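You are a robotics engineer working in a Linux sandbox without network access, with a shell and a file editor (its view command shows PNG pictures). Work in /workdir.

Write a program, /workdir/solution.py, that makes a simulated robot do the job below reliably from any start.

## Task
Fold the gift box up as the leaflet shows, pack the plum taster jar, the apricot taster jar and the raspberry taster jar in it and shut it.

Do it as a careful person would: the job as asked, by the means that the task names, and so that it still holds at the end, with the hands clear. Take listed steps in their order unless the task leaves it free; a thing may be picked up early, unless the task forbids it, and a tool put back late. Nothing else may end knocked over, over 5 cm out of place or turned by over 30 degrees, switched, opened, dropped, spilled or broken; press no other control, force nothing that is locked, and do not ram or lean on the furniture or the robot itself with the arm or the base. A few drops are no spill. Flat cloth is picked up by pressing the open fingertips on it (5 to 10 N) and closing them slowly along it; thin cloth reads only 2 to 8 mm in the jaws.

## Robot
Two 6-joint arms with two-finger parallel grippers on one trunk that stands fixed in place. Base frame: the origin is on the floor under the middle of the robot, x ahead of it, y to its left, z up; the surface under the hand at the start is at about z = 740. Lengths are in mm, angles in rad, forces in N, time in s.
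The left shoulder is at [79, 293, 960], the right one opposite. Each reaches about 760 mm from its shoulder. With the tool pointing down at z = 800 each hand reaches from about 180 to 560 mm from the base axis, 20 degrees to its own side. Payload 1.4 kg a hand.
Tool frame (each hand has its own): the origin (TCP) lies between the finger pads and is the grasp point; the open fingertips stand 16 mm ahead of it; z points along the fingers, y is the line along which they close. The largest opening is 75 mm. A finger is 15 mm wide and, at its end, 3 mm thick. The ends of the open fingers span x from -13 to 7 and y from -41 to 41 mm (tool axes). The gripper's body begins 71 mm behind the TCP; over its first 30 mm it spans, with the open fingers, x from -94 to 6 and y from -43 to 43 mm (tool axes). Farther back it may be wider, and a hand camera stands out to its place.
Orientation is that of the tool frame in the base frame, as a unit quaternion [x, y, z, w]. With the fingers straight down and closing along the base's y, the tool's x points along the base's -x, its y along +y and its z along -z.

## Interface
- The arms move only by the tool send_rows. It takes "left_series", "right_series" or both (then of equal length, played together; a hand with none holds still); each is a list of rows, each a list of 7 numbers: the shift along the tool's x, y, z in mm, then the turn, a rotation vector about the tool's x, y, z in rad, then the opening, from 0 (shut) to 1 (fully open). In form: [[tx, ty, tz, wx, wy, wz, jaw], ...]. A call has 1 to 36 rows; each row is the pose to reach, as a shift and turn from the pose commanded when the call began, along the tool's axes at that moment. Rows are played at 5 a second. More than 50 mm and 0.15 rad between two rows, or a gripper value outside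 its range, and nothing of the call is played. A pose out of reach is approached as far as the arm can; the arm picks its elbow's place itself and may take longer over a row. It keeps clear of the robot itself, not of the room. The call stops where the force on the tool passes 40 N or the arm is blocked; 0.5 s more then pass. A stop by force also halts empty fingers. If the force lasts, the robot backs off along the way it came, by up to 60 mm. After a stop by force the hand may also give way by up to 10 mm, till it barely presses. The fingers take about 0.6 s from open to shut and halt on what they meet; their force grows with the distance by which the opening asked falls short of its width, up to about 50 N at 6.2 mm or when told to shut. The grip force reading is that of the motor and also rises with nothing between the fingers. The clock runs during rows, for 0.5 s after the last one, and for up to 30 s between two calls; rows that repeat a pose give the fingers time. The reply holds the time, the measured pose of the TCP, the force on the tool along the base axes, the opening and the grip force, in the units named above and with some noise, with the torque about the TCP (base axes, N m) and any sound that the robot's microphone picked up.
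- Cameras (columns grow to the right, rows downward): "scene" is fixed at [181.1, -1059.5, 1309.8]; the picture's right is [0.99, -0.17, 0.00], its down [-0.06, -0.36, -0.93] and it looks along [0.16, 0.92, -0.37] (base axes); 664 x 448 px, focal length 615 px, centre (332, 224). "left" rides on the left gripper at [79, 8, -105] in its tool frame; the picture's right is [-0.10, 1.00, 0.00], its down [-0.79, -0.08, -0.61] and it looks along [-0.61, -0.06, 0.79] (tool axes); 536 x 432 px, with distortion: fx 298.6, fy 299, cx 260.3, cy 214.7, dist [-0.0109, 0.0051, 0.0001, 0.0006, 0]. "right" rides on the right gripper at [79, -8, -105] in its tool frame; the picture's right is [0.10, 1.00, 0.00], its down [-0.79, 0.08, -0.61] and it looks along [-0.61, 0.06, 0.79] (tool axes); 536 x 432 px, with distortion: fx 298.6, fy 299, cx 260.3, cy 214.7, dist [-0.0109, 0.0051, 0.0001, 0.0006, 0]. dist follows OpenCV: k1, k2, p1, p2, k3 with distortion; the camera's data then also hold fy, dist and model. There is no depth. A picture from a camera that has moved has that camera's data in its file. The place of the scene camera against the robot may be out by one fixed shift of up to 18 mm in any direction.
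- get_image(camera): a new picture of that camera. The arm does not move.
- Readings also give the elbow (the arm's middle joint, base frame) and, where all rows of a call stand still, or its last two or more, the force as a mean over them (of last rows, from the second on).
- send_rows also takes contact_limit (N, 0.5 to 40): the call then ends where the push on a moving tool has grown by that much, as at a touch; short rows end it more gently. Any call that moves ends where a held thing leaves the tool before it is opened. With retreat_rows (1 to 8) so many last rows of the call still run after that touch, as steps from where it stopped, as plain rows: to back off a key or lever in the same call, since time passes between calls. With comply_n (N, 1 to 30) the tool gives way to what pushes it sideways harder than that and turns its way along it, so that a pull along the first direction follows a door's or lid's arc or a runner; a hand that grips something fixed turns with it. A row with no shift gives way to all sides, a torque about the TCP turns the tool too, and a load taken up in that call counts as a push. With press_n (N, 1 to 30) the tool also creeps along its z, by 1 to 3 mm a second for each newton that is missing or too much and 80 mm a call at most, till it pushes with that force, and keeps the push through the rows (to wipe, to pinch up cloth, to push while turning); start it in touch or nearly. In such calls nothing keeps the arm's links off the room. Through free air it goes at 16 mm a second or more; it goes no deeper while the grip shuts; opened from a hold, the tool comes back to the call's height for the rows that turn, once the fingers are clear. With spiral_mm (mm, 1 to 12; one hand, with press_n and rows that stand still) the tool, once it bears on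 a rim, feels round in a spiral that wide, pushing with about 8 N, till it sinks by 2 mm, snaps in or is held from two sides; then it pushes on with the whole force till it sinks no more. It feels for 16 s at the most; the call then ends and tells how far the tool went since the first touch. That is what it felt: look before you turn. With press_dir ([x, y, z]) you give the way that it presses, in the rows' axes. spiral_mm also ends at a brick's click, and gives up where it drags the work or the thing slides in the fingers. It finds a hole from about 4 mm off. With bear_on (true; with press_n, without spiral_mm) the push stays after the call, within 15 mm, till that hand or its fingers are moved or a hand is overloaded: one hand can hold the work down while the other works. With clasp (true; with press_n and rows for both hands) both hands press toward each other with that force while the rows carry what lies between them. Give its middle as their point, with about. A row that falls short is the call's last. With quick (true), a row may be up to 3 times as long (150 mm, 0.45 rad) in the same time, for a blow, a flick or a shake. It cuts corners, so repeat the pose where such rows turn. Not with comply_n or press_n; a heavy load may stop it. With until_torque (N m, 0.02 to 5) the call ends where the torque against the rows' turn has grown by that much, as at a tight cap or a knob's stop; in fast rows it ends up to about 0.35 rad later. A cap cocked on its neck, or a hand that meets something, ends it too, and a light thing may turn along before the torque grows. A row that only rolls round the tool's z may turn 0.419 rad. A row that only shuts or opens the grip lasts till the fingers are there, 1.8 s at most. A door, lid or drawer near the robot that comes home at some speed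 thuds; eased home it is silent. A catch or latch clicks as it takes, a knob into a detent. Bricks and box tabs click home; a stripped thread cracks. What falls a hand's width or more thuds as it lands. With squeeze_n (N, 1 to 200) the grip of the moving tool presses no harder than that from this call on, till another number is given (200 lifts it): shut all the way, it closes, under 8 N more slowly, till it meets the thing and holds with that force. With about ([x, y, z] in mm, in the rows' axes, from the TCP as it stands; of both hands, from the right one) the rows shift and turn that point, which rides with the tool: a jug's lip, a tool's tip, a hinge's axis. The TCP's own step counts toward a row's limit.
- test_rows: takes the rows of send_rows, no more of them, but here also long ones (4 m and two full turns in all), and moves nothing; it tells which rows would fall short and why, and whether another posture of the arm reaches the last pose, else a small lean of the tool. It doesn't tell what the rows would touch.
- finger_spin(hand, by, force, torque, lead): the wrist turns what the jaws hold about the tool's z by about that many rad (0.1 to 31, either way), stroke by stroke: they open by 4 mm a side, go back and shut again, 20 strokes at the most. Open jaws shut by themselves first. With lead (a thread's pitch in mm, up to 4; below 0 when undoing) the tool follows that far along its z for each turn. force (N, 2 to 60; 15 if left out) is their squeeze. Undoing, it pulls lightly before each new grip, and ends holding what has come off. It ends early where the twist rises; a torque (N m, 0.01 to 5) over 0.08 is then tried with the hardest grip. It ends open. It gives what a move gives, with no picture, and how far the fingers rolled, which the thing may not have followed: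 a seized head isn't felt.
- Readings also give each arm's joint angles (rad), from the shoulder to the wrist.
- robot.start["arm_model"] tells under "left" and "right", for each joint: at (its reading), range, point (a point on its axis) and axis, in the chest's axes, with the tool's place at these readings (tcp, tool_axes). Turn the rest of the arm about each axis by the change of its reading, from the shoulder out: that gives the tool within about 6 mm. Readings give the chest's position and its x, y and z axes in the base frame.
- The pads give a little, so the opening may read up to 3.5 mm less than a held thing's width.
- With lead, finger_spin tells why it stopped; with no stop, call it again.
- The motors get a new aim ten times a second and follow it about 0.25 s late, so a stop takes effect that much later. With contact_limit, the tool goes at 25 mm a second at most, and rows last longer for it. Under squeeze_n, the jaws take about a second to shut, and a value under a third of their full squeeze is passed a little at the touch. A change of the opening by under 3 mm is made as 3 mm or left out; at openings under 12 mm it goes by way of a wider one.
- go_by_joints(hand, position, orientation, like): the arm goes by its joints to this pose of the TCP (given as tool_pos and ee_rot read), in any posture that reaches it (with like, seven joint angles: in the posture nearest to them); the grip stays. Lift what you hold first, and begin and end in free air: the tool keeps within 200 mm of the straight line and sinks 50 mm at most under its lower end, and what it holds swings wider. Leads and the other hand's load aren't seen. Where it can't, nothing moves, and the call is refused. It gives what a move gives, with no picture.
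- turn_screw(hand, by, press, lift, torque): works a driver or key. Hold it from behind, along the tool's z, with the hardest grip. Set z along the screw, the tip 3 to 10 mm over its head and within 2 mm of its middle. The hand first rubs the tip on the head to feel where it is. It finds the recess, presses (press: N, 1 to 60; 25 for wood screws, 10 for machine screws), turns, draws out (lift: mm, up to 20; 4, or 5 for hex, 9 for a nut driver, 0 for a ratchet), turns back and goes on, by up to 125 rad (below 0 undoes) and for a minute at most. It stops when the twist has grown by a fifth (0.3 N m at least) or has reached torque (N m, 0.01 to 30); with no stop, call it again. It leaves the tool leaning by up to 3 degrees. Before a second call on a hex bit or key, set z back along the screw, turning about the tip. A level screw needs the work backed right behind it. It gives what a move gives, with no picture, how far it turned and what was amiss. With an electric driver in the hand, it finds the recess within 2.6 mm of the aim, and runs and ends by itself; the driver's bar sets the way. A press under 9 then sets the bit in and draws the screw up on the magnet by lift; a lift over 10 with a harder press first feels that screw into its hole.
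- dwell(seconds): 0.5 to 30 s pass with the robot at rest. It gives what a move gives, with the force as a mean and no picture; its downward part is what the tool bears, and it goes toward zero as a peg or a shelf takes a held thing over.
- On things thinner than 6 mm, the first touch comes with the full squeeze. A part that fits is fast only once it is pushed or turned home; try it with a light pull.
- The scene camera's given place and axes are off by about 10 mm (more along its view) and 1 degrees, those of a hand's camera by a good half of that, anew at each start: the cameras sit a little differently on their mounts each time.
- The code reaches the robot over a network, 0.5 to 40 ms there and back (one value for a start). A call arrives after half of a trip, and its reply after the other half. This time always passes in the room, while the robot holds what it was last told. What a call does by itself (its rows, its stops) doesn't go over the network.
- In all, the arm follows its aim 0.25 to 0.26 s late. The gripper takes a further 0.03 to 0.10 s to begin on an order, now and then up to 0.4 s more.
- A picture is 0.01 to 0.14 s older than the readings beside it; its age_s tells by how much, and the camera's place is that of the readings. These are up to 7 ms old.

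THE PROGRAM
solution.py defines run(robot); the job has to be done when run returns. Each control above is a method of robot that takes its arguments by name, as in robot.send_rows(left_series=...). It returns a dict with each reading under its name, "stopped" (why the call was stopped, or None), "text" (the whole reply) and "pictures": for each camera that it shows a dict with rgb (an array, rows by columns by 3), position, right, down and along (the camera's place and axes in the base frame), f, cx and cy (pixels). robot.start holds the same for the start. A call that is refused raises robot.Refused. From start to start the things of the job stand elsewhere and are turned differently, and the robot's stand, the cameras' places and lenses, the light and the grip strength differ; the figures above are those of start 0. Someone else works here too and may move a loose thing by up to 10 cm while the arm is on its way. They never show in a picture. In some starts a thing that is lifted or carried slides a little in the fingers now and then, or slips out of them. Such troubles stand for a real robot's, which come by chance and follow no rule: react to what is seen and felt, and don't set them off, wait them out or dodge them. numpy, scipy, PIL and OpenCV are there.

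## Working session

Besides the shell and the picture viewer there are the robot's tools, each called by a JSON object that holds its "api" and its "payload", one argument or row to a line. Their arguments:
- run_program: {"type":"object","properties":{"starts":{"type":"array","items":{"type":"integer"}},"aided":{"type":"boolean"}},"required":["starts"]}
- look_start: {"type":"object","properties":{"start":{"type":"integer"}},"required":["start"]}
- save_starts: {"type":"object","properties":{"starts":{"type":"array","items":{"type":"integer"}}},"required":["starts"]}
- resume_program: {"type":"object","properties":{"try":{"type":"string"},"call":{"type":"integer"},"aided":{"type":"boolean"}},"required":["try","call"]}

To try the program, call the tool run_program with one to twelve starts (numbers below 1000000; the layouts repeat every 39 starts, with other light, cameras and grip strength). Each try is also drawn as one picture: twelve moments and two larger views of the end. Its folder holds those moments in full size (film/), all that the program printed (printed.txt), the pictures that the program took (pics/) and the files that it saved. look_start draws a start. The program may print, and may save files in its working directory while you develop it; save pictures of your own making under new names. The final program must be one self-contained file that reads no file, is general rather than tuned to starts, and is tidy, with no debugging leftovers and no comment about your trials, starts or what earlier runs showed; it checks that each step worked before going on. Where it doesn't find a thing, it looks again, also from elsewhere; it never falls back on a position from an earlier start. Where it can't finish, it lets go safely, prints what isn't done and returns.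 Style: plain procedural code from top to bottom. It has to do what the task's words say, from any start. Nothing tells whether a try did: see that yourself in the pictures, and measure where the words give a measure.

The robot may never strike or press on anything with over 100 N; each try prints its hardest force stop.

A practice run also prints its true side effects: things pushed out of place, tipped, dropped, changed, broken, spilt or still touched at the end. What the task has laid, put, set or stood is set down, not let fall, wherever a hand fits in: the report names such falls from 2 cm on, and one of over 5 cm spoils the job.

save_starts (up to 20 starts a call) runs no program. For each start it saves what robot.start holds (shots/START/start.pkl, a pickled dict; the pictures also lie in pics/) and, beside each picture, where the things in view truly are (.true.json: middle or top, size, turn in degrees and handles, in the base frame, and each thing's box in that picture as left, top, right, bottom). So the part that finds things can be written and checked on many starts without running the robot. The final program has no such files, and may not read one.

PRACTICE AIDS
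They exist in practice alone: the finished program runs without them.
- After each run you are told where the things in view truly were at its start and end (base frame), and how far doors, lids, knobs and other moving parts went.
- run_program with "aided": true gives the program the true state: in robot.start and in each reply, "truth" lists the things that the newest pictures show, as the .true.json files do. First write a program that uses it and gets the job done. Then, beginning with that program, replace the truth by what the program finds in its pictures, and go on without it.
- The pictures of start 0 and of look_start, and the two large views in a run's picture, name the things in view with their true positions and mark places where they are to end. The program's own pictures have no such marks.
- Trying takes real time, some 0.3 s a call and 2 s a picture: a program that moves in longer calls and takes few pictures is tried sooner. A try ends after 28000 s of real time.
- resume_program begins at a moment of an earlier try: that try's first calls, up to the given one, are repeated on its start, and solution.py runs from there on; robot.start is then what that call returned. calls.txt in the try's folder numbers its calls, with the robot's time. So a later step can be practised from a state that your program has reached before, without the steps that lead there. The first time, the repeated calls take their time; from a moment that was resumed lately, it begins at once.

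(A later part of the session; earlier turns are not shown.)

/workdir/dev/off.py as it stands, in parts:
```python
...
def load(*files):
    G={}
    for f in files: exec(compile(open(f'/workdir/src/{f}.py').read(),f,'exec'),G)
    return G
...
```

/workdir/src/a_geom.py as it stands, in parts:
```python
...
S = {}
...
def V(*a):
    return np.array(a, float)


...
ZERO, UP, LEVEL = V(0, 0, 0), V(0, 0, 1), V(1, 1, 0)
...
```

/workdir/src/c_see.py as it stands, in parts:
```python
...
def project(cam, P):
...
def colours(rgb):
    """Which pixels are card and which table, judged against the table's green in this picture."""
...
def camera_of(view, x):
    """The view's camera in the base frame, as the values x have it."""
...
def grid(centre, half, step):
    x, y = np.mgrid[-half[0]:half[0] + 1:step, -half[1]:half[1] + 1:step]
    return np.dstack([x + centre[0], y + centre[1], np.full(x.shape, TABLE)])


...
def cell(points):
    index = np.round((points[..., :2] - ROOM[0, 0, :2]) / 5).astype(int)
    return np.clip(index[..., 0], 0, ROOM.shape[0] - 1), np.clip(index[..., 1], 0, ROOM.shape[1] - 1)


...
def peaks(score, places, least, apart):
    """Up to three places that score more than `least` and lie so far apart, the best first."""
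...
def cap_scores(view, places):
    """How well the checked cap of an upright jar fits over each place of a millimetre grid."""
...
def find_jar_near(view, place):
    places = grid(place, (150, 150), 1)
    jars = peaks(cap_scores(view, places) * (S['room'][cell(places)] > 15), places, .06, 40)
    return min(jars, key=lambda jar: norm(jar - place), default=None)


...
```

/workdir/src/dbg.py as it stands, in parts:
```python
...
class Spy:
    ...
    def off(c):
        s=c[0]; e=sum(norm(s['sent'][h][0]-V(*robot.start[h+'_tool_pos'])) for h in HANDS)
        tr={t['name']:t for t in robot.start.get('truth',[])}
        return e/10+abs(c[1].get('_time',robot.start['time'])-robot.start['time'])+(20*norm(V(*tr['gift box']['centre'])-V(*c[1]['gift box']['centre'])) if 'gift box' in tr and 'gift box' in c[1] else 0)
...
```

```bash
cd /workdir; cat src/d_prep.py; cat dev/off.py; cat /tmp/t8.py
```

```text
# ---------------------------------------------------------------- the jars

GRIP_HEIGHT = 35


def bearing(hand, place):
    d = place[:2] - shoulder(hand)[:2]
    return np.degrees(np.arctan2(d[1], d[0]))


def distance(hand, place):
    return np.linalg.norm(place[..., :2] - shoulder(hand)[:2], axis=-1)


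def hand_for(jar):
    return 'left' if jar[1] > -30 else 'right'


def pick(hand, jar, pitch):
    """Looks at the jar from close by and grips it; gives the place under the jaws, or None if it is not in them."""
    for _ in range(3):
        heading = rz(bearing(hand, jar))
        R = heading @ tool(0, pitch)
        move({hand: [to(jar + GRIP_HEIGHT * UP - 80 * R[:, 2], R, 75, ZERO, ZERO, v=45), to()]})
        jar, before = find_jar_near(snap(hand), jar), jar; st(f'jar {jar} {before}')
        if jar is None:
            S['vacant'].append(before)
        if jar is None or hand_for(jar) != hand and distance(hand, jar) > 520:
            break
        if norm(jar - before) < 20:
            place = jar - 3 * heading[:, 0]
            if grasp(hand, place + GRIP_HEIGHT * UP, R):
                return place
            break
    back_off(hand)
    return None


def grasp(hand, P, R):
    if move({hand: [to(P - 45 * R[:, 2], R), to(P - 12 * R[:, 2], v=15), to(P, v=6), to()]}):
        move({hand: [to(gap=0, n=2), to(n=3)]}, squeeze_n=30); st('picked', hand)
    return holding(hand)


def holding(hand):
    return 33 < opening(hand) < 50


def back_off(hand):
    open_jaws(hand, 75)
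    move({hand: [to(at(hand) + 80 * UP, F=ZERO), rest(hand)]})


def carry(hand, jar, way):
    """Carries the jar along the way; where that is stopped, it puts the jar back. Tells whether it has arrived."""
    R = S['aim'][hand]['R']
    arrived = move({hand: way}, carrying=True) and holding(hand); st('carried', hand)
    if not arrived and holding(hand):
        move({hand: [to(at(hand) * LEVEL + 850 * UP), to(jar + 110 * UP, R), *set_down(jar + GRIP_HEIGHT * UP)]}, carrying=True)
    move({hand: [to(F=ZERO)]})
    return arrived


def set_down(P):
    return [to(P + 8 * UP, v=12), to(P - 2 * UP, v=4), to(F=-2 * UP), to()]


def parked(jar):
    return abs(jar[1]) > 395 and jar[0] > 320 and 356 < distance(hand_for(jar), jar) < 520


def gap_to_way(place, a, b):
    u = np.clip(((place - a) * (b - a)).sum(-1) / (((b - a) ** 2).sum(-1) + 1), 0, 1)
    return np.linalg.norm(place - a - (b - a) * u[..., None], axis=-1)


def carrying_height(jar, goal, others):
    return GRIP_HEIGHT + (47 if any(gap_to_way(other, jar, goal) < 80 for other in others) else 16)


def park(jar, others):
    """Carries a jar, low over the table, to the nearest free place beside the room that the folding needs."""
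    hand = hand_for(jar)
    reach, pitch = distance(hand, ROOM), np.interp(distance(hand, jar), (230, 300, 465, 610), (-6, 10, 10, 42))
    good = (cv2.erode(S['free'], np.ones((17, 17))) > 0) & (np.abs(ROOM[..., 1] * SIDE[hand] - 490) <= 70) & (ROOM[..., 0] >= 340)
    good &= (reach > 372) & (reach < min(495, 455 + 4 * pitch))
    cost = np.linalg.norm(ROOM - jar, axis=2) + 1e4 * ~good
    for other in others:
        cost += 1e4 * (np.linalg.norm(ROOM - other, axis=2) < 110) + 100 * (gap_to_way(other, jar, ROOM) < 90)
    goal = ROOM.reshape(-1, 3)[cost.argmin()]
    jar = pick(hand, jar, pitch) if cost.min() < 1e4 else None
    if jar is not None:
        lift = carrying_height(jar, goal, others)
        carry(hand, jar, [to(jar + lift * UP, F=UP, v=12), to(goal + lift * UP, rz(bearing(hand, goal)) @ tool(0, pitch), v=30),
                          *set_down(goal + GRIP_HEIGHT * UP)])
        back_off(hand)


def clear_the_room():
    for _ in range(8):
        jars = sorted(jars_on_table(3), key=lambda jar: (parked(jar), distance(hand_for(jar), jar)))
        if len(jars) < 3 or parked(jars[0]):
            break
        go_to_rest()
        park(jars[0], jars[1:])
    go_to_rest()
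    return len(jars) == 3 and parked(jars[0])


# ---------------------------------------------------------------- placing the flat blank

PRESS_POINTS = V(*[(x, y, 3) for x in (-115, -70, 0, 70, 115) for y in (-80, -30, 30, 80)],
                 *[(x, 0, 3) for x in (-190, -150, 150, 190)], *[(x, y, 3) for x in (-60, 0, 60) for y in (130, 180, 235)])


def placed(pose, points):
    return V(pose[0], pose[1], TABLE) + points @ rz(pose[2]).T


def between(a, b, shift, spin):
    """The pose on the way from a to b, with these shares of the hub's shift and of the turn about the hub."""
    yaw = a[2] + spin * wrap(b[2] - a[2])
    return V(*((1 - shift) * placed(a, HUB) + shift * placed(b, HUB) - rz(yaw) @ HUB)[:2], yaw)


def off_by(goal):
    return max(norm(S['x'][:2] - goal[:2]), 3.5 * abs(wrap(S['x'][2] - goal[2])))


def room_round(pose):
    return S['room'][cell(placed(pose, np.vstack([RIMS[name][0] for name in PANELS])))].min()


def plan_drag(goal):
    """The longest part of the way that two fingers can make without the blank meeting anything, and their points."""
    start = S['x'][BOX]
    ends = [between(start, goal - V(short, 0, 0), shift, spin)
            for short in (0, 30) for shift in (0, .3, .6, 1) for spin in (0, .25, .5, .75, 1)]
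    for end in sorted(ends, key=lambda end: norm(placed(goal, HUB) - placed(end, HUB)) + 3.5 * abs(wrap(goal[2] - end[2]))):
        way = [between(start, end, u, u) for u in np.linspace(0, 1, 7)]
        P = V(*[placed(pose, PRESS_POINTS) for pose in way])
        alone = {hand: np.min([545 - distance(hand, P), P[..., 0] - max(275, S['near'] + 20), P[..., 1] * SIDE[hand] + 60], axis=(0, 1))
                 for hand in HANDS}
        apart = P[:, :, None] - P[:, None]
        score = np.minimum(np.minimum(apart[..., 1] / 2 - 65, np.linalg.norm(apart, axis=3) - 170).min(0),
                           np.minimum(alone['left'][:, None], alone['right']))
        if off_by(end) > 8 and score.max() > 0 and min(map(room_round, way)) >= min(room_round(start), 10):
            return end, PRESS_POINTS[list(np.unravel_index(score.argmax(), score.shape))]
    return None, None


def drag(end, points, force=9):
    start = S['x'][BOX]
    count = int(np.linalg.norm(placed(end, points) - placed(start, points), axis=1).max() / 10) + 2
    way = V(*[placed(between(start, end, u, u), points) for u in np.linspace(0, 1, count + 1)])
    down, across, up = {}, {}, {}
    for hand, path in zip(HANDS, way.transpose(1, 0, 2)):
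        pitches = np.interp(path[:, 0], (280, 340), (0, 10)) + np.clip((distance(hand, path) - 440) / 4, 0, 25)
        axes = [rx(-8 * SIDE[hand]) @ rz(bearing(hand, P) / 2) @ tool(0, pitch) for P, pitch in zip(path, pitches)]
        down[hand] = [to(path[0] + 70 * UP, axes[0], 0, ZERO, TIP, v=45), *touch_down(path[0], force)]
        across[hand] = [to(b - 3 * UP, R, F=force * (.42 * (b - a) / max(norm(b - a), 3) - UP), v=45)
                        for a, b, R in zip(path, path[1:], axes[1:])] + [to(n=2)]
        up[hand] = [to(F=ZERO, n=2), to(path[-1] + 70 * UP), rest(hand)]
    if move(down) and move(across):
        for _ in range(3):
            st('dragged', 'left'); st('dragged', 'right')
            lagging = [hand for hand in HANDS if (S['aim'][hand]['P'] - at(hand)) @ unit(S['aim'][hand]['F'] * LEVEL) > 5]
            if not lagging:
                break
            move({hand: [to(F=S['aim'][hand]['F'] + np.clip(.6 * missing_force(hand), -2, 2), n=3), to()] for hand in lagging})
    move(up)
    S['x'][BOX] = end


def working_pose():
    """In front of the robot with the lid to one side, so that the hands can work on both long walls."""
    best = max(390, S['near'] + 80)
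    return min((V(x, -s * np.interp(x, (380, 410), (35, 15)), 90 - 90 * s) for s in (1, -1) for x in np.arange(best, 355, -5)),
               key=lambda pose: abs(wrap(pose[2] - S['x'][2])) + best - pose[0] + 30 * max(0, 16 - room_round(pose)))


def place_blank():
    goal = working_pose(); st(f'goal {goal}')
    for tolerance in (14, 14, 14, 18, 22, 26, 30, 30):
        if off_by(goal) < tolerance and S['x'][0] > 353:
            break
        end, points = plan_drag(goal); st(f'drag {end} {points is not None and points[:, :2].ravel()}')
        if end is None:
            break
        attempt(drag, end, points)
    return off_by(goal) < 35
"""offline helpers: load src + shots"""
import numpy as np,pickle,json,cv2,sys,time,glob
def load(*files):
    G={}
    for f in files: exec(compile(open(f'/workdir/src/{f}.py').read(),f,'exec'),G)
    return G
def shot(s):
    st=pickle.load(open(f'/workdir/shots/{s}/start.pkl','rb')); T={}
    for c in ['scene','left','right']:
        for t in json.load(open(f'/workdir/shots/{s}/pics/000_{c}.true.json'))['things']: T[t['name']]=t
    return st,T
class Still:
    def __init__(s,st): s.start=st
np.set_printoptions(precision=1,suppress=True,linewidth=200)
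exec(open('dev/off.py').read())
import zlib
G=load('a_geom','b_move','c_see','d_prep'); globals().update(G)
ds=sorted(glob.glob('runs/07[369]_*')+glob.glob('runs/08[018]_*'))[int(sys.argv[1])::2]; out=[]
for d in ds:
    try: L=pickle.load(open(d+'/log.pkl','rb')); ST=pickle.load(open(d+'/states.pkl','rb'))
    except Exception: continue
    for e in L:
        if e['kind']!='jars': continue
        S.update(pickle.loads(zlib.decompress(ST[max(k for k in ST if k<=e['n'])]))[0]); S.update(e['S']); S['vacant']=[]
        views=[dict(v,**colours(v['rgb'])) for v in e['views']]
        tj={k[0]:V(*t['centre'][:2],740) for k,t in e['truth'].items() if 'jar' in k and 'foot_top_z' in t}
        tj={k:j for k,j in tj.items() if (abs(in_box(j))[:2]>V(100,55)).any()}
        for j in find_jars([views],.27):
            k=min(tj,key=lambda k:norm(tj[k]-j),default=None)
            if k is None or norm(tj[k]-j)>25: continue
            per=[]
            for view in views:
                u=project(camera_of(view, S['x']), grid(j, (12, 12), 3) + 37 * UP)
                per.append([jar_scores([view], grid(j, (30, 30), 5))[6, 6],sample(view['jam']**1,u).mean(),*sample(view['tint'],u).mean((0,1))])
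            out.append((d[5:],e['n'],k,np.array(per)))
    del L
pickle.dump(out,open(f'/tmp/hue{sys.argv[1]}.pkl','wb'))
```

```bash
cd /workdir; cat > /tmp/t9.py <<'E'
exec(open('dev/off.py').read())
import zlib
G=load('a_geom','b_move','c_see','d_prep'); globals().update(G)
d=glob.glob('runs/089_start60')[0]
L=pickle.load(open(d+'/log.pkl','rb')); ST=pickle.load(open(d+'/states.pkl','rb'))
ims=[]
for e in L:
    if e['kind']!='near': continue
    S.update(pickle.loads(zlib.decompress(ST[max(k for k in ST if k<=e['n'])]))[0]); S.update(e['S'])
    view=[dict(v,**colours(v['rgb'])) for v in e['views']][0]
    tj={k[0]:V(*t['centre'][:2],740) for k,t in e['truth'].items() if 'jar' in k}
    places=grid(e['place'],(150,150),1)
    sc=cap_scores(view,places)
    print(e['n'],e['place'],tj,[ (p, round(float(sc[tuple((p-places[0,0])[:2].astype(int))]),3), S['room'][cell(p)]) for p in peaks(sc,places,.03,40)], find_jar_near(view,e['place']))
    im=view['rgb'].copy()
    cam=camera_of(view,S['x'])
    for k,j in tj.items():
        u=project(cam,j+37*UP); cv2.circle(im,tuple(np.int32(u)),4,(255,0,0),1)
    f=find_jar_near(view,e['place'])
    if f is not None: cv2.circle(im,tuple(np.int32(project(cam,f+37*UP))),4,(0,0,255),1)
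    ims.append(im)
cv2.imwrite('/tmp/a.jpg',np.vstack([np.hstack(ims[:2]),np.hstack(ims[2:4])])[...,::-1])
E
python3 /tmp/t9.py
```

```text
17 [ 510. -240.  740.] {'p': array([507., 150., 740.]), 'a': array([637., 168., 740.]), 'r': array([ 512., -241.,  740.])} [(array([ 513., -234.,  740.]), 0.218, np.float32(245.0))] [ 513. -234.  740.]
30 [510. 160. 740.] {'p': array([507., 150., 740.]), 'a': array([637., 168., 740.]), 'r': array([ 515., -426.,  740.])} [(array([496., 161., 740.]), 0.153, np.float32(270.0)), (array([607., 181., 740.]), 0.134, np.float32(163.93799)), (array([645.,  10., 740.]), 0.035, np.float32(119.922485))] [496. 161. 740.]
55 [640. 165. 740.] {'p': array([522., 431., 740.]), 'a': array([637., 168., 740.]), 'r': array([ 515., -426.,  740.])} [(array([597., 177., 740.]), 0.101, np.float32(172.95349))] [597. 177. 740.]
57 [597. 177. 740.] {'p': array([522., 431., 740.]), 'a': array([637., 168., 740.]), 'r': array([ 515., -426.,  740.])} [(array([590., 188., 740.]), 0.093, np.float32(180.90698))] [590. 188. 740.]
80 [635. 165. 740.] {'p': array([522., 431., 740.]), 'a': array([637., 168., 740.]), 'r': array([ 515., -426.,  740.])} [(array([598., 177., 740.]), 0.111, np.float32(167.95349)), (array([694.,  15., 740.]), 0.036, np.float32(70.0))] [598. 177. 740.]
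82 [598. 177. 740.] {'p': array([522., 431., 740.]), 'a': array([637., 168., 740.]), 'r': array([ 515., -426.,  740.])} [(array([582., 191., 740.]), 0.091, np.float32(190.90698)), (array([673.,  27., 740.]), 0.036, np.float32(90.0))] [582. 191. 740.]
84 [582. 191. 740.] {'p': array([522., 431., 740.]), 'a': array([637., 168., 740.]), 'r': array([ 515., -426.,  740.])} [(array([587., 190., 740.]), 0.087, np.float32(185.90698))] [587. 190. 740.]
107 [635. 165. 740.] {'p': array([522., 431., 740.]), 'a': array([637., 168., 740.]), 'r': array([ 515., -426.,  740.])} [(array([599., 177., 740.]), 0.111, np.float32(167.95349)), (array([701.,  15., 740.]), 0.035, np.float32(65.0))] [599. 177. 740.]
109 [599. 177. 740.] {'p': array([522., 431., 740.]), 'a': array([637., 168., 740.]), 'r': array([ 515., -426.,  740.])} [(array([591., 184., 740.]), 0.089, np.float32(179.92249)), (array([674.,  27., 740.]), 0.03, np.float32(90.0))] [591. 184. 740.]
132 [635. 165. 740.] {'p': array([522., 431., 740.]), 'a': array([637., 168., 740.]), 'r': array([ 515., -426.,  740.])} [(array([597., 178., 740.]), 0.105, np.float32(173.93799))] [597. 178. 740.]
134 [597. 178. 740.] {'p': array([522., 431., 740.]), 'a': array([637., 168., 740.]), 'r': array([ 515., -426.,  740.])} [(array([583., 184., 740.]), 0.091, np.float32(184.92249)), (array([680.,  30., 740.]), 0.037, np.float32(85.0))] [583. 184. 740.]
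157 [635. 165. 740.] {'p': array([522., 431., 740.]), 'a': array([637., 168., 740.]), 'r': array([ 515., -426.,  740.])} [(array([600., 177., 740.]), 0.104, np.float32(167.95349))] [600. 177. 740.]
159 [600. 177. 740.] {'p': array([522., 431., 740.]), 'a': array([637., 168., 740.]), 'r': array([ 515., -426.,  740.])} [(array([585., 184., 740.]), 0.09, np.float32(184.92249)), (array([680.,  29., 740.]), 0.033, np.float32(85.0))] [585. 184. 740.]
170 [635. 165. 740.] {'p': array([522., 431., 740.]), 'a': array([637., 168., 740.]), 'r': array([ 515., -426.,  740.])} [(array([598., 177., 740.]), 0.111, np.float32(167.95349))] [598. 177. 740.]
172 [598. 177. 740.] {'p': array([522., 431., 740.]), 'a': array([637., 168., 740.]), 'r': array([ 515., -426.,  740.])} [(array([590., 184., 740.]), 0.092, np.float32(179.92249)), (array([679.,  27., 740.]), 0.035, np.float32(85.0))] [590. 184. 740.]
```

View /tmp/a.jpg

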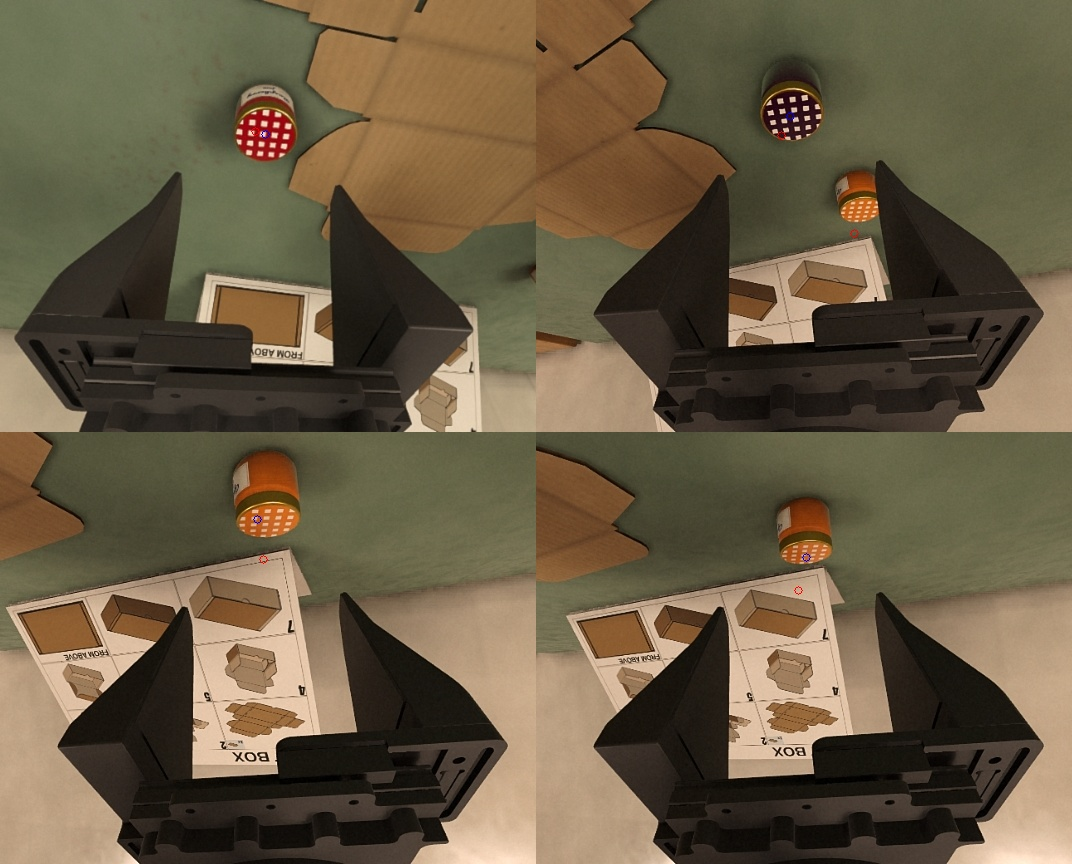

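```bash
cd /workdir; cat src/a_geom.py src/b_move.py; sed -n 120,160p src/c_see.py
```

```text
import functools
import itertools
import re

import cv2
import numpy as np
from scipy.spatial.transform import Rotation

HANDS = ('left', 'right')
SIDE = {'left': 1, 'right': -1}
OTHER = {'left': 'right', 'right': 'left'}
TABLE = 740.0
JAR_HEIGHT = 37
CAP_HUES = {'plum': 30, 'apricot': -35, 'raspberry': 9}
S = {}


# ---------------------------------------------------------------- geometry

def V(*a):
    return np.array(a, float)


def unit(v):
    return v / np.maximum(np.linalg.norm(v, axis=-1, keepdims=True), 1e-9)


def norm(v):
    return float(np.linalg.norm(v))


def sincos(degrees):
    return np.sin(np.radians(degrees)), np.cos(np.radians(degrees))


def wrap(degrees):
    return (degrees + 180) % 360 - 180


def rx(degrees):
    s, c = sincos(degrees)
    return V((1, 0, 0), (0, c, -s), (0, s, c))


def ry(degrees):
    s, c = sincos(degrees)
    return V((c, 0, s), (0, 1, 0), (-s, 0, c))


def rz(degrees):
    s, c = sincos(degrees)
    return V((c, -s, 0), (s, c, 0), (0, 0, 1))


def turn(vector):
    return cv2.Rodrigues(np.array(vector, float))[0]


def turn_vector(R):
    return Rotation.from_matrix(R).as_rotvec()


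ZERO, UP, LEVEL = V(0, 0, 0), V(0, 0, 1), V(1, 1, 0)
DOWN = np.diag([-1., 1, -1])


def tool(yaw=0, lean_x=0, lean_y=0):
    """Fingers down, closing along y, turned by yaw; then leaned so that they point toward +x and +y."""
    return rx(lean_y) @ ry(-lean_x) @ rz(yaw) @ DOWN


# ---------------------------------------------------------------- the arms

Q_MIN = V(-2.5, -1.53, 0.55, -1.535, -1.535, -2.059)
Q_MAX = V(2.5, 2.05, 3.054, 1.535, 1.535, 2.059)
STIFFNESS = V(72, 72, 72, 9.6, 9.7, 10)
FRICTION_LAG = V(4, 10, 8, 4, 5, 5) / 1000


def shoulder(hand):
    return V(60, 300 * SIDE[hand], 960)


def chain(hand, q):
    """Tool position and axes, and the joints' places and axes."""
    a = np.degrees(q)
    R1 = rz(a[0])
    R2 = R1 @ ry(a[1])
    R3 = R2 @ ry(a[2] - 90)
    R4 = R3 @ ry(a[3] - 90)
    R5 = R4 @ rx(a[4])
    R6 = R5 @ rz(a[5])
    places = np.cumsum([shoulder(hand), R1 @ [20, 0, 0], R2 @ [0, 0, 264], R3 @ [245, 0, 60],
                        R4 @ [0, 0, -74], ZERO], axis=0)
    axes = V(R1[:, 2], R1[:, 1], R1[:, 1], R1[:, 1], R4[:, 0], R5[:, 2])
    return places[-1] + R6 @ [-44, 0, -166.3], R6 @ DOWN, places, axes


def jacobian(hand, q, point):
    places, axes = chain(hand, q)[2:]
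    return np.cross(axes, point - places).T


def joints_for(hand, p, R):
    """Joint angles for a tool pose; a pose too far away gives the stretched arm."""
    w = p + R @ [-44, 0, -166.3] - shoulder(hand)
    q1 = np.arctan2(w[1], w[0])
    M = rz(-np.degrees(q1)) @ R @ DOWN
    pitch = np.arctan2(M[0, 2], M[2, 2])
    u, v = np.hypot(w[0], w[1]) - 20 + 74 * np.sin(pitch), w[2] + 74 * np.cos(pitch)
    fore = np.hypot(245, 60)
    bend = np.arccos(np.clip((u * u + v * v - 264 ** 2 - fore ** 2) / (2 * 264 * fore), -1, 1))
    q2 = np.arctan2(u, v) - np.arctan2(fore * np.sin(bend), 264 + fore * np.cos(bend))
    q3 = bend + np.arctan2(60, 245)
    return V(q1, q2, q3, pitch + np.pi - q2 - q3, -np.arcsin(np.clip(M[1, 2], -1, 1)), np.arctan2(M[1, 0], M[1, 1]))


def within_range(q):
    """The nearest joint angles that the arm can take: a stretched arm falls short without sinking."""
    return np.clip(q + max(0, Q_MIN[2] - q[2]) * V(0, -.49, 1, -.51, 0, 0), Q_MIN, Q_MAX)


def read_pose(hand):
    reply = S['reply']
    return V(*reply[hand + '_tool_pos']), Rotation.from_quat(reply[hand + '_ee_rot']).as_matrix()


def opening(hand):
    return S['reply'][hand + '_opening']


# ---------------------------------------------------------------- the blank

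def mirrored(half):
    return half + [(-x, y) for x, y in half[::-1]]


def make_panels():
    """name: (parent, a point of its crease, the way it extends from there, outline on the flat blank)."""
    notch = [(10.2 * np.cos(a), -108.7 + 10.2 * np.sin(a)) for a in np.radians([75, 45, 20, 0])]
    tuck = [(83.8, 213.7), (83.2, 243), (81.3, 250), (76.5, 257.5), (70, 262), (62, 264)]
    ear = [(94.9, 57.5), (141.5, 57.5), (145.3, 61.3), (145.3, 91.3), (121, 105.5), (94.9, 107.5)]
    wing = [(87.1, 112), (95, 113.3), (102, 116.5), (110, 122.3), (117, 129.5), (126, 142), (133.5, 155.5),
            (133.5, 191.8), (87.1, 208)]
    panels = {'base': (None, (0, 0), (0, 0), mirrored([(98.3, -54), (98.3, 54)])),
              'front': ('base', (0, -54), (0, -1), mirrored(notch + [(94.9, -108.7), (94.9, -54)])),
              'back': ('base', (0, 54), (0, 1), mirrored([(94.9, 54), (94.9, 109)])),
              'lid': ('back', (0, 109), (0, 1), mirrored([(87.1, 109), (87.1, 213.7)])),
              'tuck': ('lid', (0, 213.7), (0, 1), mirrored(tuck))}
    for s, side in ((-1, 'left '), (1, 'right ')):
        for name, parent, crease, outline in [
                ('front ear', 'front', 94.9, [(x, -y) for x, y in ear[::-1]]),
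                ('back ear', 'back', 94.9, ear),
                ('wing', 'lid', 87.1, wing),
                ('outer', 'base', 98.3, [(98.3, -55.3), (153.3, -55.3), (153.3, 55.3), (98.3, 55.3)]),
                ('top', side + 'outer', 153.3, [(153.3, -52), (160.1, -52), (160.1, 52), (153.3, 52)]),
                ('inner', side + 'top', 160.1, [(160.1, -52), (213.2, -48.8), (213.2, 48.8), (160.1, 52)])]:
            panels[side + name] = (parent, (s * crease, 0), (s, 0), [(s * x, y) for x, y in outline[::s]])
    return panels


def along(points, step):
    """Evenly spaced points on a polyline, with their tangents."""
    P, T = [], []
        n = max(1, round(norm(b - a) / step))
        P += [a + (b - a) * (i + .5) / n for i in range(n)]
        T += [unit(b - a)] * n
    return np.array(P), np.array(T)


PANELS = make_panels()
CREASES = list(PANELS)[1:]
OUTLINES = {name: V(*[(x, y, 0) for x, y in panel[3] + panel[3][:1]]) for name, panel in PANELS.items()}
HUB = V(0, 50, 0)
RIMS = {name: along(outline, 5) for name, outline in OUTLINES.items()}


def folded(angles):
    """Turn and shift of every panel, from the flat blank to the box with these crease angles."""
    frames = {'base': (np.eye(3), ZERO)}
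    for name, angle in zip(CREASES, np.radians(angles)):
        parent, (x, y), (dx, dy), _ = PANELS[name]
        R, t = frames[parent]
        M, pivot = turn((dy * angle, -dx * angle, 0)), V(x, y, 1.5)
        frames[name] = (R @ M, t + R @ (pivot - M @ pivot))
    return frames


# ---------------------------------------------------------------- what is believed
# One Gaussian belief holds the box's pose (x, y, yaw), its crease angles, the error of the scene camera's
# pose and, for each arm, its joint offsets, the error of its mount, of its camera's aim and the joints' play.

BOX = np.arange(3)
FOLD = {name: 3 + i for i, name in enumerate(CREASES)}
FOLDS = np.arange(3, 19)
ERRORS = {'scene': np.arange(19, 25), 'left': np.arange(25, 46), 'right': np.arange(46, 67)}
PLAY = V(5, 2, 2, 2, 3, 2) / 1000


def first_belief():
    root = np.zeros((67, 67))
    root[BOX, BOX] = 20, 20, 4
    root[FOLDS, FOLDS] = .3
    root[ERRORS['scene'], ERRORS['scene']] = [12] * 3 + [.015] * 3
    for hand in HANDS:
        e, home = ERRORS[hand], V(330, 200 * SIDE[hand], 900)
        root[e, e] = np.r_[.012, .015, .015, .045, .045, .045, [6] * 3, [.008] * 3, [.012] * 3, PLAY]
        root[np.ix_(e[6:9], e[:6])] = -jacobian(hand, joints_for(hand, home, DOWN), home) @ root[np.ix_(e[:6], e[:6])]
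    S['x'], S['cov'] = np.zeros(67), root @ root.T


def loosen(index, spread, value=None):
    """Widens the belief about these values; with a value it forgets the old ones."""
    if value is not None:
        S['x'][index] = value
        S['cov'][index, :] = 0
        S['cov'][:, index] = 0
    S['cov'][index, index] += np.square(spread)


def true_pose(hand, q, x):
    e = x[ERRORS[hand]]
    p, R = chain(hand, q + e[:6] + e[15:])[:2]
    M = turn(e[9:12])
    return shoulder(hand) + e[6:9] + M @ (p - shoulder(hand)), M @ R


def joints_to_read(hand, p, R):
    e = S['x'][ERRORS[hand]]
    M = turn(e[9:12]).T
    return joints_for(hand, shoulder(hand) + M @ (p - shoulder(hand) - e[6:9]), M @ R) - e[:6] - e[15:]


def hand_pose(hand):
    return true_pose(hand, joints_for(hand, *read_pose(hand)), S['x'])


def fold(name):
    return S['x'][FOLD[name]]


def box_axes():
    return rz(S['x'][2])


def on_box(x, y, z):
    return V(S['x'][0], S['x'][1], TABLE) + box_axes() @ V(x, y, z)


def in_box(point):
    return (point - on_box(0, 0, 0)) @ box_axes()


# ---------------------------------------------------------------- moving
# A waypoint puts the tool's point t at P with the axes R and the jaws' gap, and pushes there with the force F.
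# What it leaves out stays as it is. v is the longest step per row and n the least number of rows.

TIP = V(-2, 0, 16)


def to(P=None, R=None, gap=None, F=None, t=None, v=20, n=1):
    return dict(P=P, R=R, gap=gap, F=F, t=t, v=v, n=n)


def at(hand):
    p, R = hand_pose(hand)
    return p + R @ S['aim'][hand]['t']


def take_up_readings(hand):
    """Makes the hand's present pose its aim, as the robot does after a stop."""
    p, R = hand_pose(hand)
    S['sent'][hand] = read_pose(hand)
    S['lag'][hand] = np.zeros(6)
    S['aim'][hand].update(P=p + R @ S['aim'][hand]['t'], R=R, F=ZERO)


def steps(start, waypoints):
    a, out = dict(start), []
    for w in waypoints:
        if w['t'] is not None:
            a.update(P=a['P'] + a['R'] @ (w['t'] - a['t']), t=w['t'])
        b = {key: a[key] if w[key] is None else w[key] for key in a}
        spin = turn_vector(a['R'].T @ b['R'])
        n = int(np.ceil(max(w['n'], norm(b['P'] - a['P']) / w['v'], norm(spin) / .12, norm(b['F'] - a['F']) / 4) - 1e-6))
        for u in np.arange(1, n + 1) / n:
            out.append({key: a[key] + (b[key] - a[key]) * u for key in ('P', 'gap', 'F', 't')})
            out[-1]['R'] = a['R'] @ turn(spin * u)
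        a = b
    return out


def step_joints(hand, step):
    return joints_to_read(hand, step['P'] - step['R'] @ step['t'], step['R'])


def commands(hand, waypoints):
    """The poses to command so that the soft, sticky joints follow the waypoints and press as asked."""
    before, out = step_joints(hand, S['aim'][hand]), []
    for step in steps(S['aim'][hand], waypoints):
        q = step_joints(hand, step)
        S['lag'][hand] = np.clip(S['lag'][hand] + 3 * (q - before), -FRICTION_LAG, FRICTION_LAG)
        give = jacobian(hand, q, step['P']).T @ step['F'] / 1000 / STIFFNESS
        out.append((*chain(hand, within_range(q + S['lag'][hand] + give))[:2], step['gap']))
        before, S['aim'][hand] = q, step
    return out


def bridged(hand, poses):
    """The poses with as many between them as the limit on a row's length asks."""
    (p0, R0), out = S['sent'][hand], []
    for p, R, gap in poses:
        spin = turn_vector(R0.T @ R)
        n = int(max(norm(p - p0) / 48, norm(spin) / .145)) + 1
        out += [(p0 + (p - p0) * u, R0 @ turn(spin * u), gap) for u in np.arange(1, n + 1) / n]
        p0, R0 = p, R
    return out


def move(plans, carrying=False, **options):
    """Plays {hand: waypoints}; tells whether the move ran to its end."""
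    paths = {hand: bridged(hand, commands(hand, waypoints)) for hand, waypoints in plans.items()}
    while paths:
        count, series = min(36, max(map(len, paths.values()))), {}
        for hand, path in paths.items():
            p0, R0 = S['sent'][hand]
            series[hand + '_series'] = [[*map(float, (p - p0) @ R0), *map(float, turn_vector(R0.T @ R)), float(gap / 75)]
                                        for p, R, gap in (path + path[-1:] * count)[:count]]
        S['reply'] = S['robot'].send_rows(**series, **options)
        S['clicks'] += S['reply']['text'].count('click')
        stop = S['reply']['stopped'] or ''
        short = ' '.join(text for key, text in S['reply'].items() if 'out of reach' in key)
        row = re.search(r'row (\d+)', stop or short)
        count = int(row[1]) if row else count
        for hand, path in paths.items():
            S['sent'][hand] = path[:count][-1][:2]
        paths = {hand: path[count:] for hand, path in paths.items() if path[count:]}
        S['adrift'] |= bool(stop or short)
        if 'held thing left' in stop and not carrying:
            for hand in HANDS:
                poses = paths.get(hand, [(*S['sent'][hand], S['aim'][hand]['gap'])])
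                S['sent'][hand] = read_pose(hand)
                paths[hand] = bridged(hand, poses)
        elif stop or short and 'short by 0.0 mm' not in short:
            for hand in HANDS if stop else plans:
                take_up_readings(hand)
            return False
    return True


class Halted(Exception):
    """A move that the following ones depend on has ended early or has missed."""


class Lost(Exception):
    """The box does not show in the pictures."""


def go(hand, *waypoints, **options):
    if not move({hand: waypoints}, **options):
        raise Halted


def missing_force(hand):
    """The level force that it would take to bring the hand from where it is held back to its aim."""
    J = jacobian(hand, step_joints(hand, S['aim'][hand]), S['aim'][hand]['P'])
    return 1000 * np.linalg.solve(J / STIFFNESS @ J.T, (S['aim'][hand]['P'] - at(hand)) * LEVEL) * LEVEL


def open_jaws(hand, gap):
    S['aim'][hand]['gap'] = gap
    move({hand: [to(n=3)]}, squeeze_n=200)


def swing(hand, P, R):
    """Goes by the joints through free air, which also sets the commanded pose exactly."""
    aim = dict(S['aim'][hand], P=P, R=R, F=ZERO, t=TIP)
    p, R = chain(hand, step_joints(hand, aim))[:2]
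    try:
        S['reply'] = S['robot'].go_by_joints(hand=hand, position=p.tolist(), orientation=Rotation.from_matrix(R).as_quat().tolist())
        S['aim'][hand], S['sent'][hand], S['lag'][hand] = aim, (p, R), np.zeros(6)
    except S['robot'].Refused:
        move({hand: [dict(aim, v=45, n=1)]})


def rest(hand, gap=None):
    return to(V(270, 320 * SIDE[hand], 930), DOWN, gap, ZERO, TIP, v=45)


def withdraw():
    """Lets go and brings both hands out of the box's way, first along their fingers, then up."""
    move({hand: [to(F=ZERO)] for hand in HANDS})
    for hand in sorted(HANDS, key=lambda hand: -at(hand)[2]):
        if 3 < opening(hand) < 65:
            open_jaws(hand, opening(hand) + 10)
        P = S['aim'][hand]['P'] - 60 * S['aim'][hand]['R'][:, 2]
        if norm(P - rest(hand)['P']) > 80:
            move({hand: [to(P), to(P * LEVEL + 970 * UP, tool(0, 25), t=TIP, v=30)]})
        move({hand: [to(V(330, 280 * SIDE[hand], 970), tool(0, 20), v=45), rest(hand)]})


def wake(robot):
    S.update(robot=robot, reply=robot.start, sent={}, lag={}, mount={}, clicks=0, latched={}, packed={}, vacant=[], adrift=False,
             aim={hand: dict(gap=75., t=TIP) for hand in HANDS})
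    first_belief()
    for hand in HANDS:
        take_up_readings(hand)
        S['mount'][hand] = fit_mount(robot.start['pictures'][hand], *read_pose(hand), opening(hand))
def snap(camera):
    """A new picture, with its colours and what is needed to place its camera."""
    return view_of(camera, S['robot'].get_image(camera=camera)['pictures'][camera])


def view_of(camera, picture):
    view = dict(colours(picture['rgb']), camera=camera, rgb=picture['rgb'], lens=lens(picture))
    if camera in HANDS:
        given, fitted = S['mount'][camera]
        R = view['lens']['R'] @ given['R'].T
        view.update(q=joints_for(camera, view['lens']['C'] - R @ given['C'], R), lens=fitted)
    return view


def camera_of(view, x):
    """The view's camera in the base frame, as the values x have it."""
    cam, e = view['lens'], x[ERRORS[view['camera']]]
    if view['camera'] == 'scene':
        return dict(cam, C=cam['C'] + e[:3], R=turn(e[3:]) @ cam['R'])
    p, R = true_pose(view['camera'], view['q'], x)
    M = R @ turn(e[12:15])
    return dict(cam, C=p + R @ TIP + M @ (cam['C'] - TIP), R=M @ cam['R'])


def camera_on_box(view, x):
    cam, axes = camera_of(view, x), rz(x[2])
    return dict(cam, C=(cam['C'] - V(x[0], x[1], TABLE)) @ axes, R=axes.T @ cam['R'])


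def card_mask(cam, frames, shape):
    """Where the box covers a picture of twice the size."""
    mask = np.zeros((shape[0] * 2, shape[1] * 2), np.uint8)
    for name, (R, t) in frames.items():
        a, b = (np.round(project(cam, (OUTLINES[name] + z * UP) @ R.T + t) * 8 + 2).astype(np.int32) for z in (0, 3))
        for polygon in [a, b] + [np.array([a[i], a[i + 1], b[i + 1], b[i]]) for i in range(len(a) - 1)]:
            cv2.fillPoly(mask, [polygon], 1, shift=2)
    return mask


def silhouette(cam, angles, shape):
    """The rims' points on the box's silhouette: place on the blank, pixel, outward normal and panel."""
```

```bash
cd /workdir; head -60 runs/089_start60/printed.txt | cut -c1-260; cat dev/dbg.py 2>/dev/null | head -5; cat mk2; ls src dev; tail -60 src/f_lid.py
```

```text
#0 === find_everything t=0 real=0 box=[384 -79 -86] pjar=[507 150 758] ajar=[637 168 758] rjar=[512 -241 758]
#10 seen 549 de[0.9 7.1 -0.7] GROSS |
#10 === clear_the_room t=8 real=12
#14 jars [510 -240]e2 [635 160]e8 [510 160]e10
#17 jar [513 -234 740] [510 -240 740]
#19 picked r tip[169 113 34] err[0 -2 -1] op42 rjar=[512 -240 759]t1
#20 carried r tip[356 103 34] err[1 -2 1] op42 rjar=[515 -426 759]t1
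#27 jars [640 165]e4 [510 160]e10 [515 -425]e1 rjar=[515 -426 758]
#30 jar [496 161 740] [510 160 740]
#32 picked l tip[-226 123 35] err[1 1 0] op42 pjar=[507 149 759]
#33 carried l tip[-486 152 35] err[-2 -2 2] op42 pjar=[522 431 759]
#52 jars [525 435]e5 [640 165]e4 [515 -420]e6 pjar=[522 431 758]
#55 jar [597 177 740] [640 165 740]
#57 jar [590 188 740] [597 177 740]
#59 picked l tip[-248 217 35] err[1 0 0] op0
#77 jars [525 435]e5 [635 165]e4 [515 -420]e6
#80 jar [598 177 740] [635 165 740]
#82 jar [582 191 740] [598 177 740]
#84 jar [587 190 740] [582 191 740]
#86 picked l tip[-252 217 37] err[-1 3 2] op0
#104 jars [525 440]e9 [635 165]e4 [515 -420]e6
#107 jar [599 177 740] [635 165 740]
#109 jar [591 184 740] [599 177 740]
#111 picked l tip[-243 220 37] err[2 2 2] op0
#129 jars [525 435]e5 [635 165]e4 [515 -420]e6
#132 jar [597 178 740] [635 165 740]
#134 jar [583 184 740] [597 178 740]
#136 picked l tip[-244 211 37] err[0 1 2] op0
#154 jars [530 440]e12 [635 165]e4 [515 -420]e6
#157 jar [600 177 740] [635 165 740]
#159 jar [585 184 740] [600 177 740]
#161 picked l tip[-244 212 36] err[1 0 1] op0
#167 jars [635 165]e4 [515 -425]e1 [530 455]e25
#170 jar [598 177 740] [635 165 740]
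#172 jar [590 184 740] [598 177 740]
#174 picked l tip[-244 218 36] err[1 1 1] op0
Not done: finding the three jars and setting them aside, placing the blank, raising the front and back walls, turning the box, folding the ears in, rolling the side walls over, packing the jars, folding the lid's wings, shutting the lid
#177 end real=246
                                                                                                                                                                                                                                                                    
#!/bin/bash
cd /workdir; cat src/a_geom.py src/b_move.py src/c_see.py src/d_prep.py src/d_fold.py src/e_side.py src/f_lid.py $(for f in "$@"; do echo src/$f.py; done) > solution.py; python3 -m py_compile solution.py
dev:
a1.py
a2.py
a3.py
a4.py
a5.py
arm.py
base.py
c_see_old.py
cams0.pkl
caps.py
caps2.py
caps3.py
cfit.py
cfit2.py
clr.py
col.py
coll.pkl
ctl.py
e1.py
e10.py
e11.py
e12.py
e13.py
e14.py
e15.py
e2.py
e3.py
e4.py
e5.py
e6.py
e7.py
e8.py
ed.py
geo.py
ident_fit.pkl
inbox.py
jarlog.py
jarsin.py
kin.py
lib0.py
moved.py
o1.py
off.py
old7
opt.py
prep.py
rolls.py
shots.pkl
spheres.pkl
tips.py
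tips2.py
truepose.json
vis.py
vis0.py
walls.py

src:
a_geom.py
b_move.py
bel.py
c_see.py
cheat.py
d_fold.py
d_prep.py
dbg.py
e_side.py
f_lid.py
on.py
prim.py
sta.py
x1.py
x10.py
x11.py
x12.py
x13.py
x14.py
x15.py
x16.py
x2.py
x3.py
x4.py
x5.py
x6.py
x7.py
x8.py
x9.py


def shut_lid(hand):
    if fold('lid') + fold('tuck') < 85:
        pinch_tuck(OTHER[hand])
        take_fold(hand)
    else:
        grip_fold(hand)
    lead_in(hand)


def fold_wing_held(hand):
    hold_jar(OTHER[hand]); st('hold', OTHER[hand])
    fold_wing(hand)
    move({hand: [rest(hand)], OTHER[hand]: leave_jar(OTHER[hand])})


def fold_wings():
    for hand in HANDS[::-1]:
        for _ in range(4):
            if attempt(fold_wing_held, hand, expect={f'{hand} wing': 89, 'lid': 0, 'tuck': 15}) and fold(f'{hand} wing') > 76:
                break
    return min(fold('left wing'), fold('right wing')) > 68


def shut_box():
    for _ in range(4):
        if fold('lid') < 18:
            centre_box(35)
        attempt(shut_lid, 'right', expect={'lid': 90, 'tuck': 88})
        if fold('lid') > 76:
            return True
        survey({'lid': fold('lid'), 'tuck': 65})
    return False


# ---------------------------------------------------------------- the job

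STEPS = [(find_everything, 'finding the blank'), (clear_the_room, 'finding the three jars and setting them aside'),
         (place_blank, 'placing the blank'), (raise_long_walls, 'raising the front and back walls'), (centre_box, 'turning the box'),
         (fold_ears, 'folding the ears in'), (fold_sides, 'rolling the side walls over'), (pack_jars, 'packing the jars'),
         (fold_wings, "folding the lid's wings"), (shut_box, 'shutting the lid')]


def run(robot):
    wake(robot)
    left_to_do = list(STEPS)
    try:
        while left_to_do:
            st(f'=== {left_to_do[0][0].__name__}')
            if not left_to_do[0][0]():
                break
            del left_to_do[0]
    except Lost:
        print('The box is out of sight.')
        go_to_rest()
    except robot.Refused as refusal:
        print('A move was refused:', refusal)
        withdraw()
    print('Not done: ' + ', '.join(name for _, name in left_to_do) if left_to_do else 'The box is folded, packed and shut.')
```

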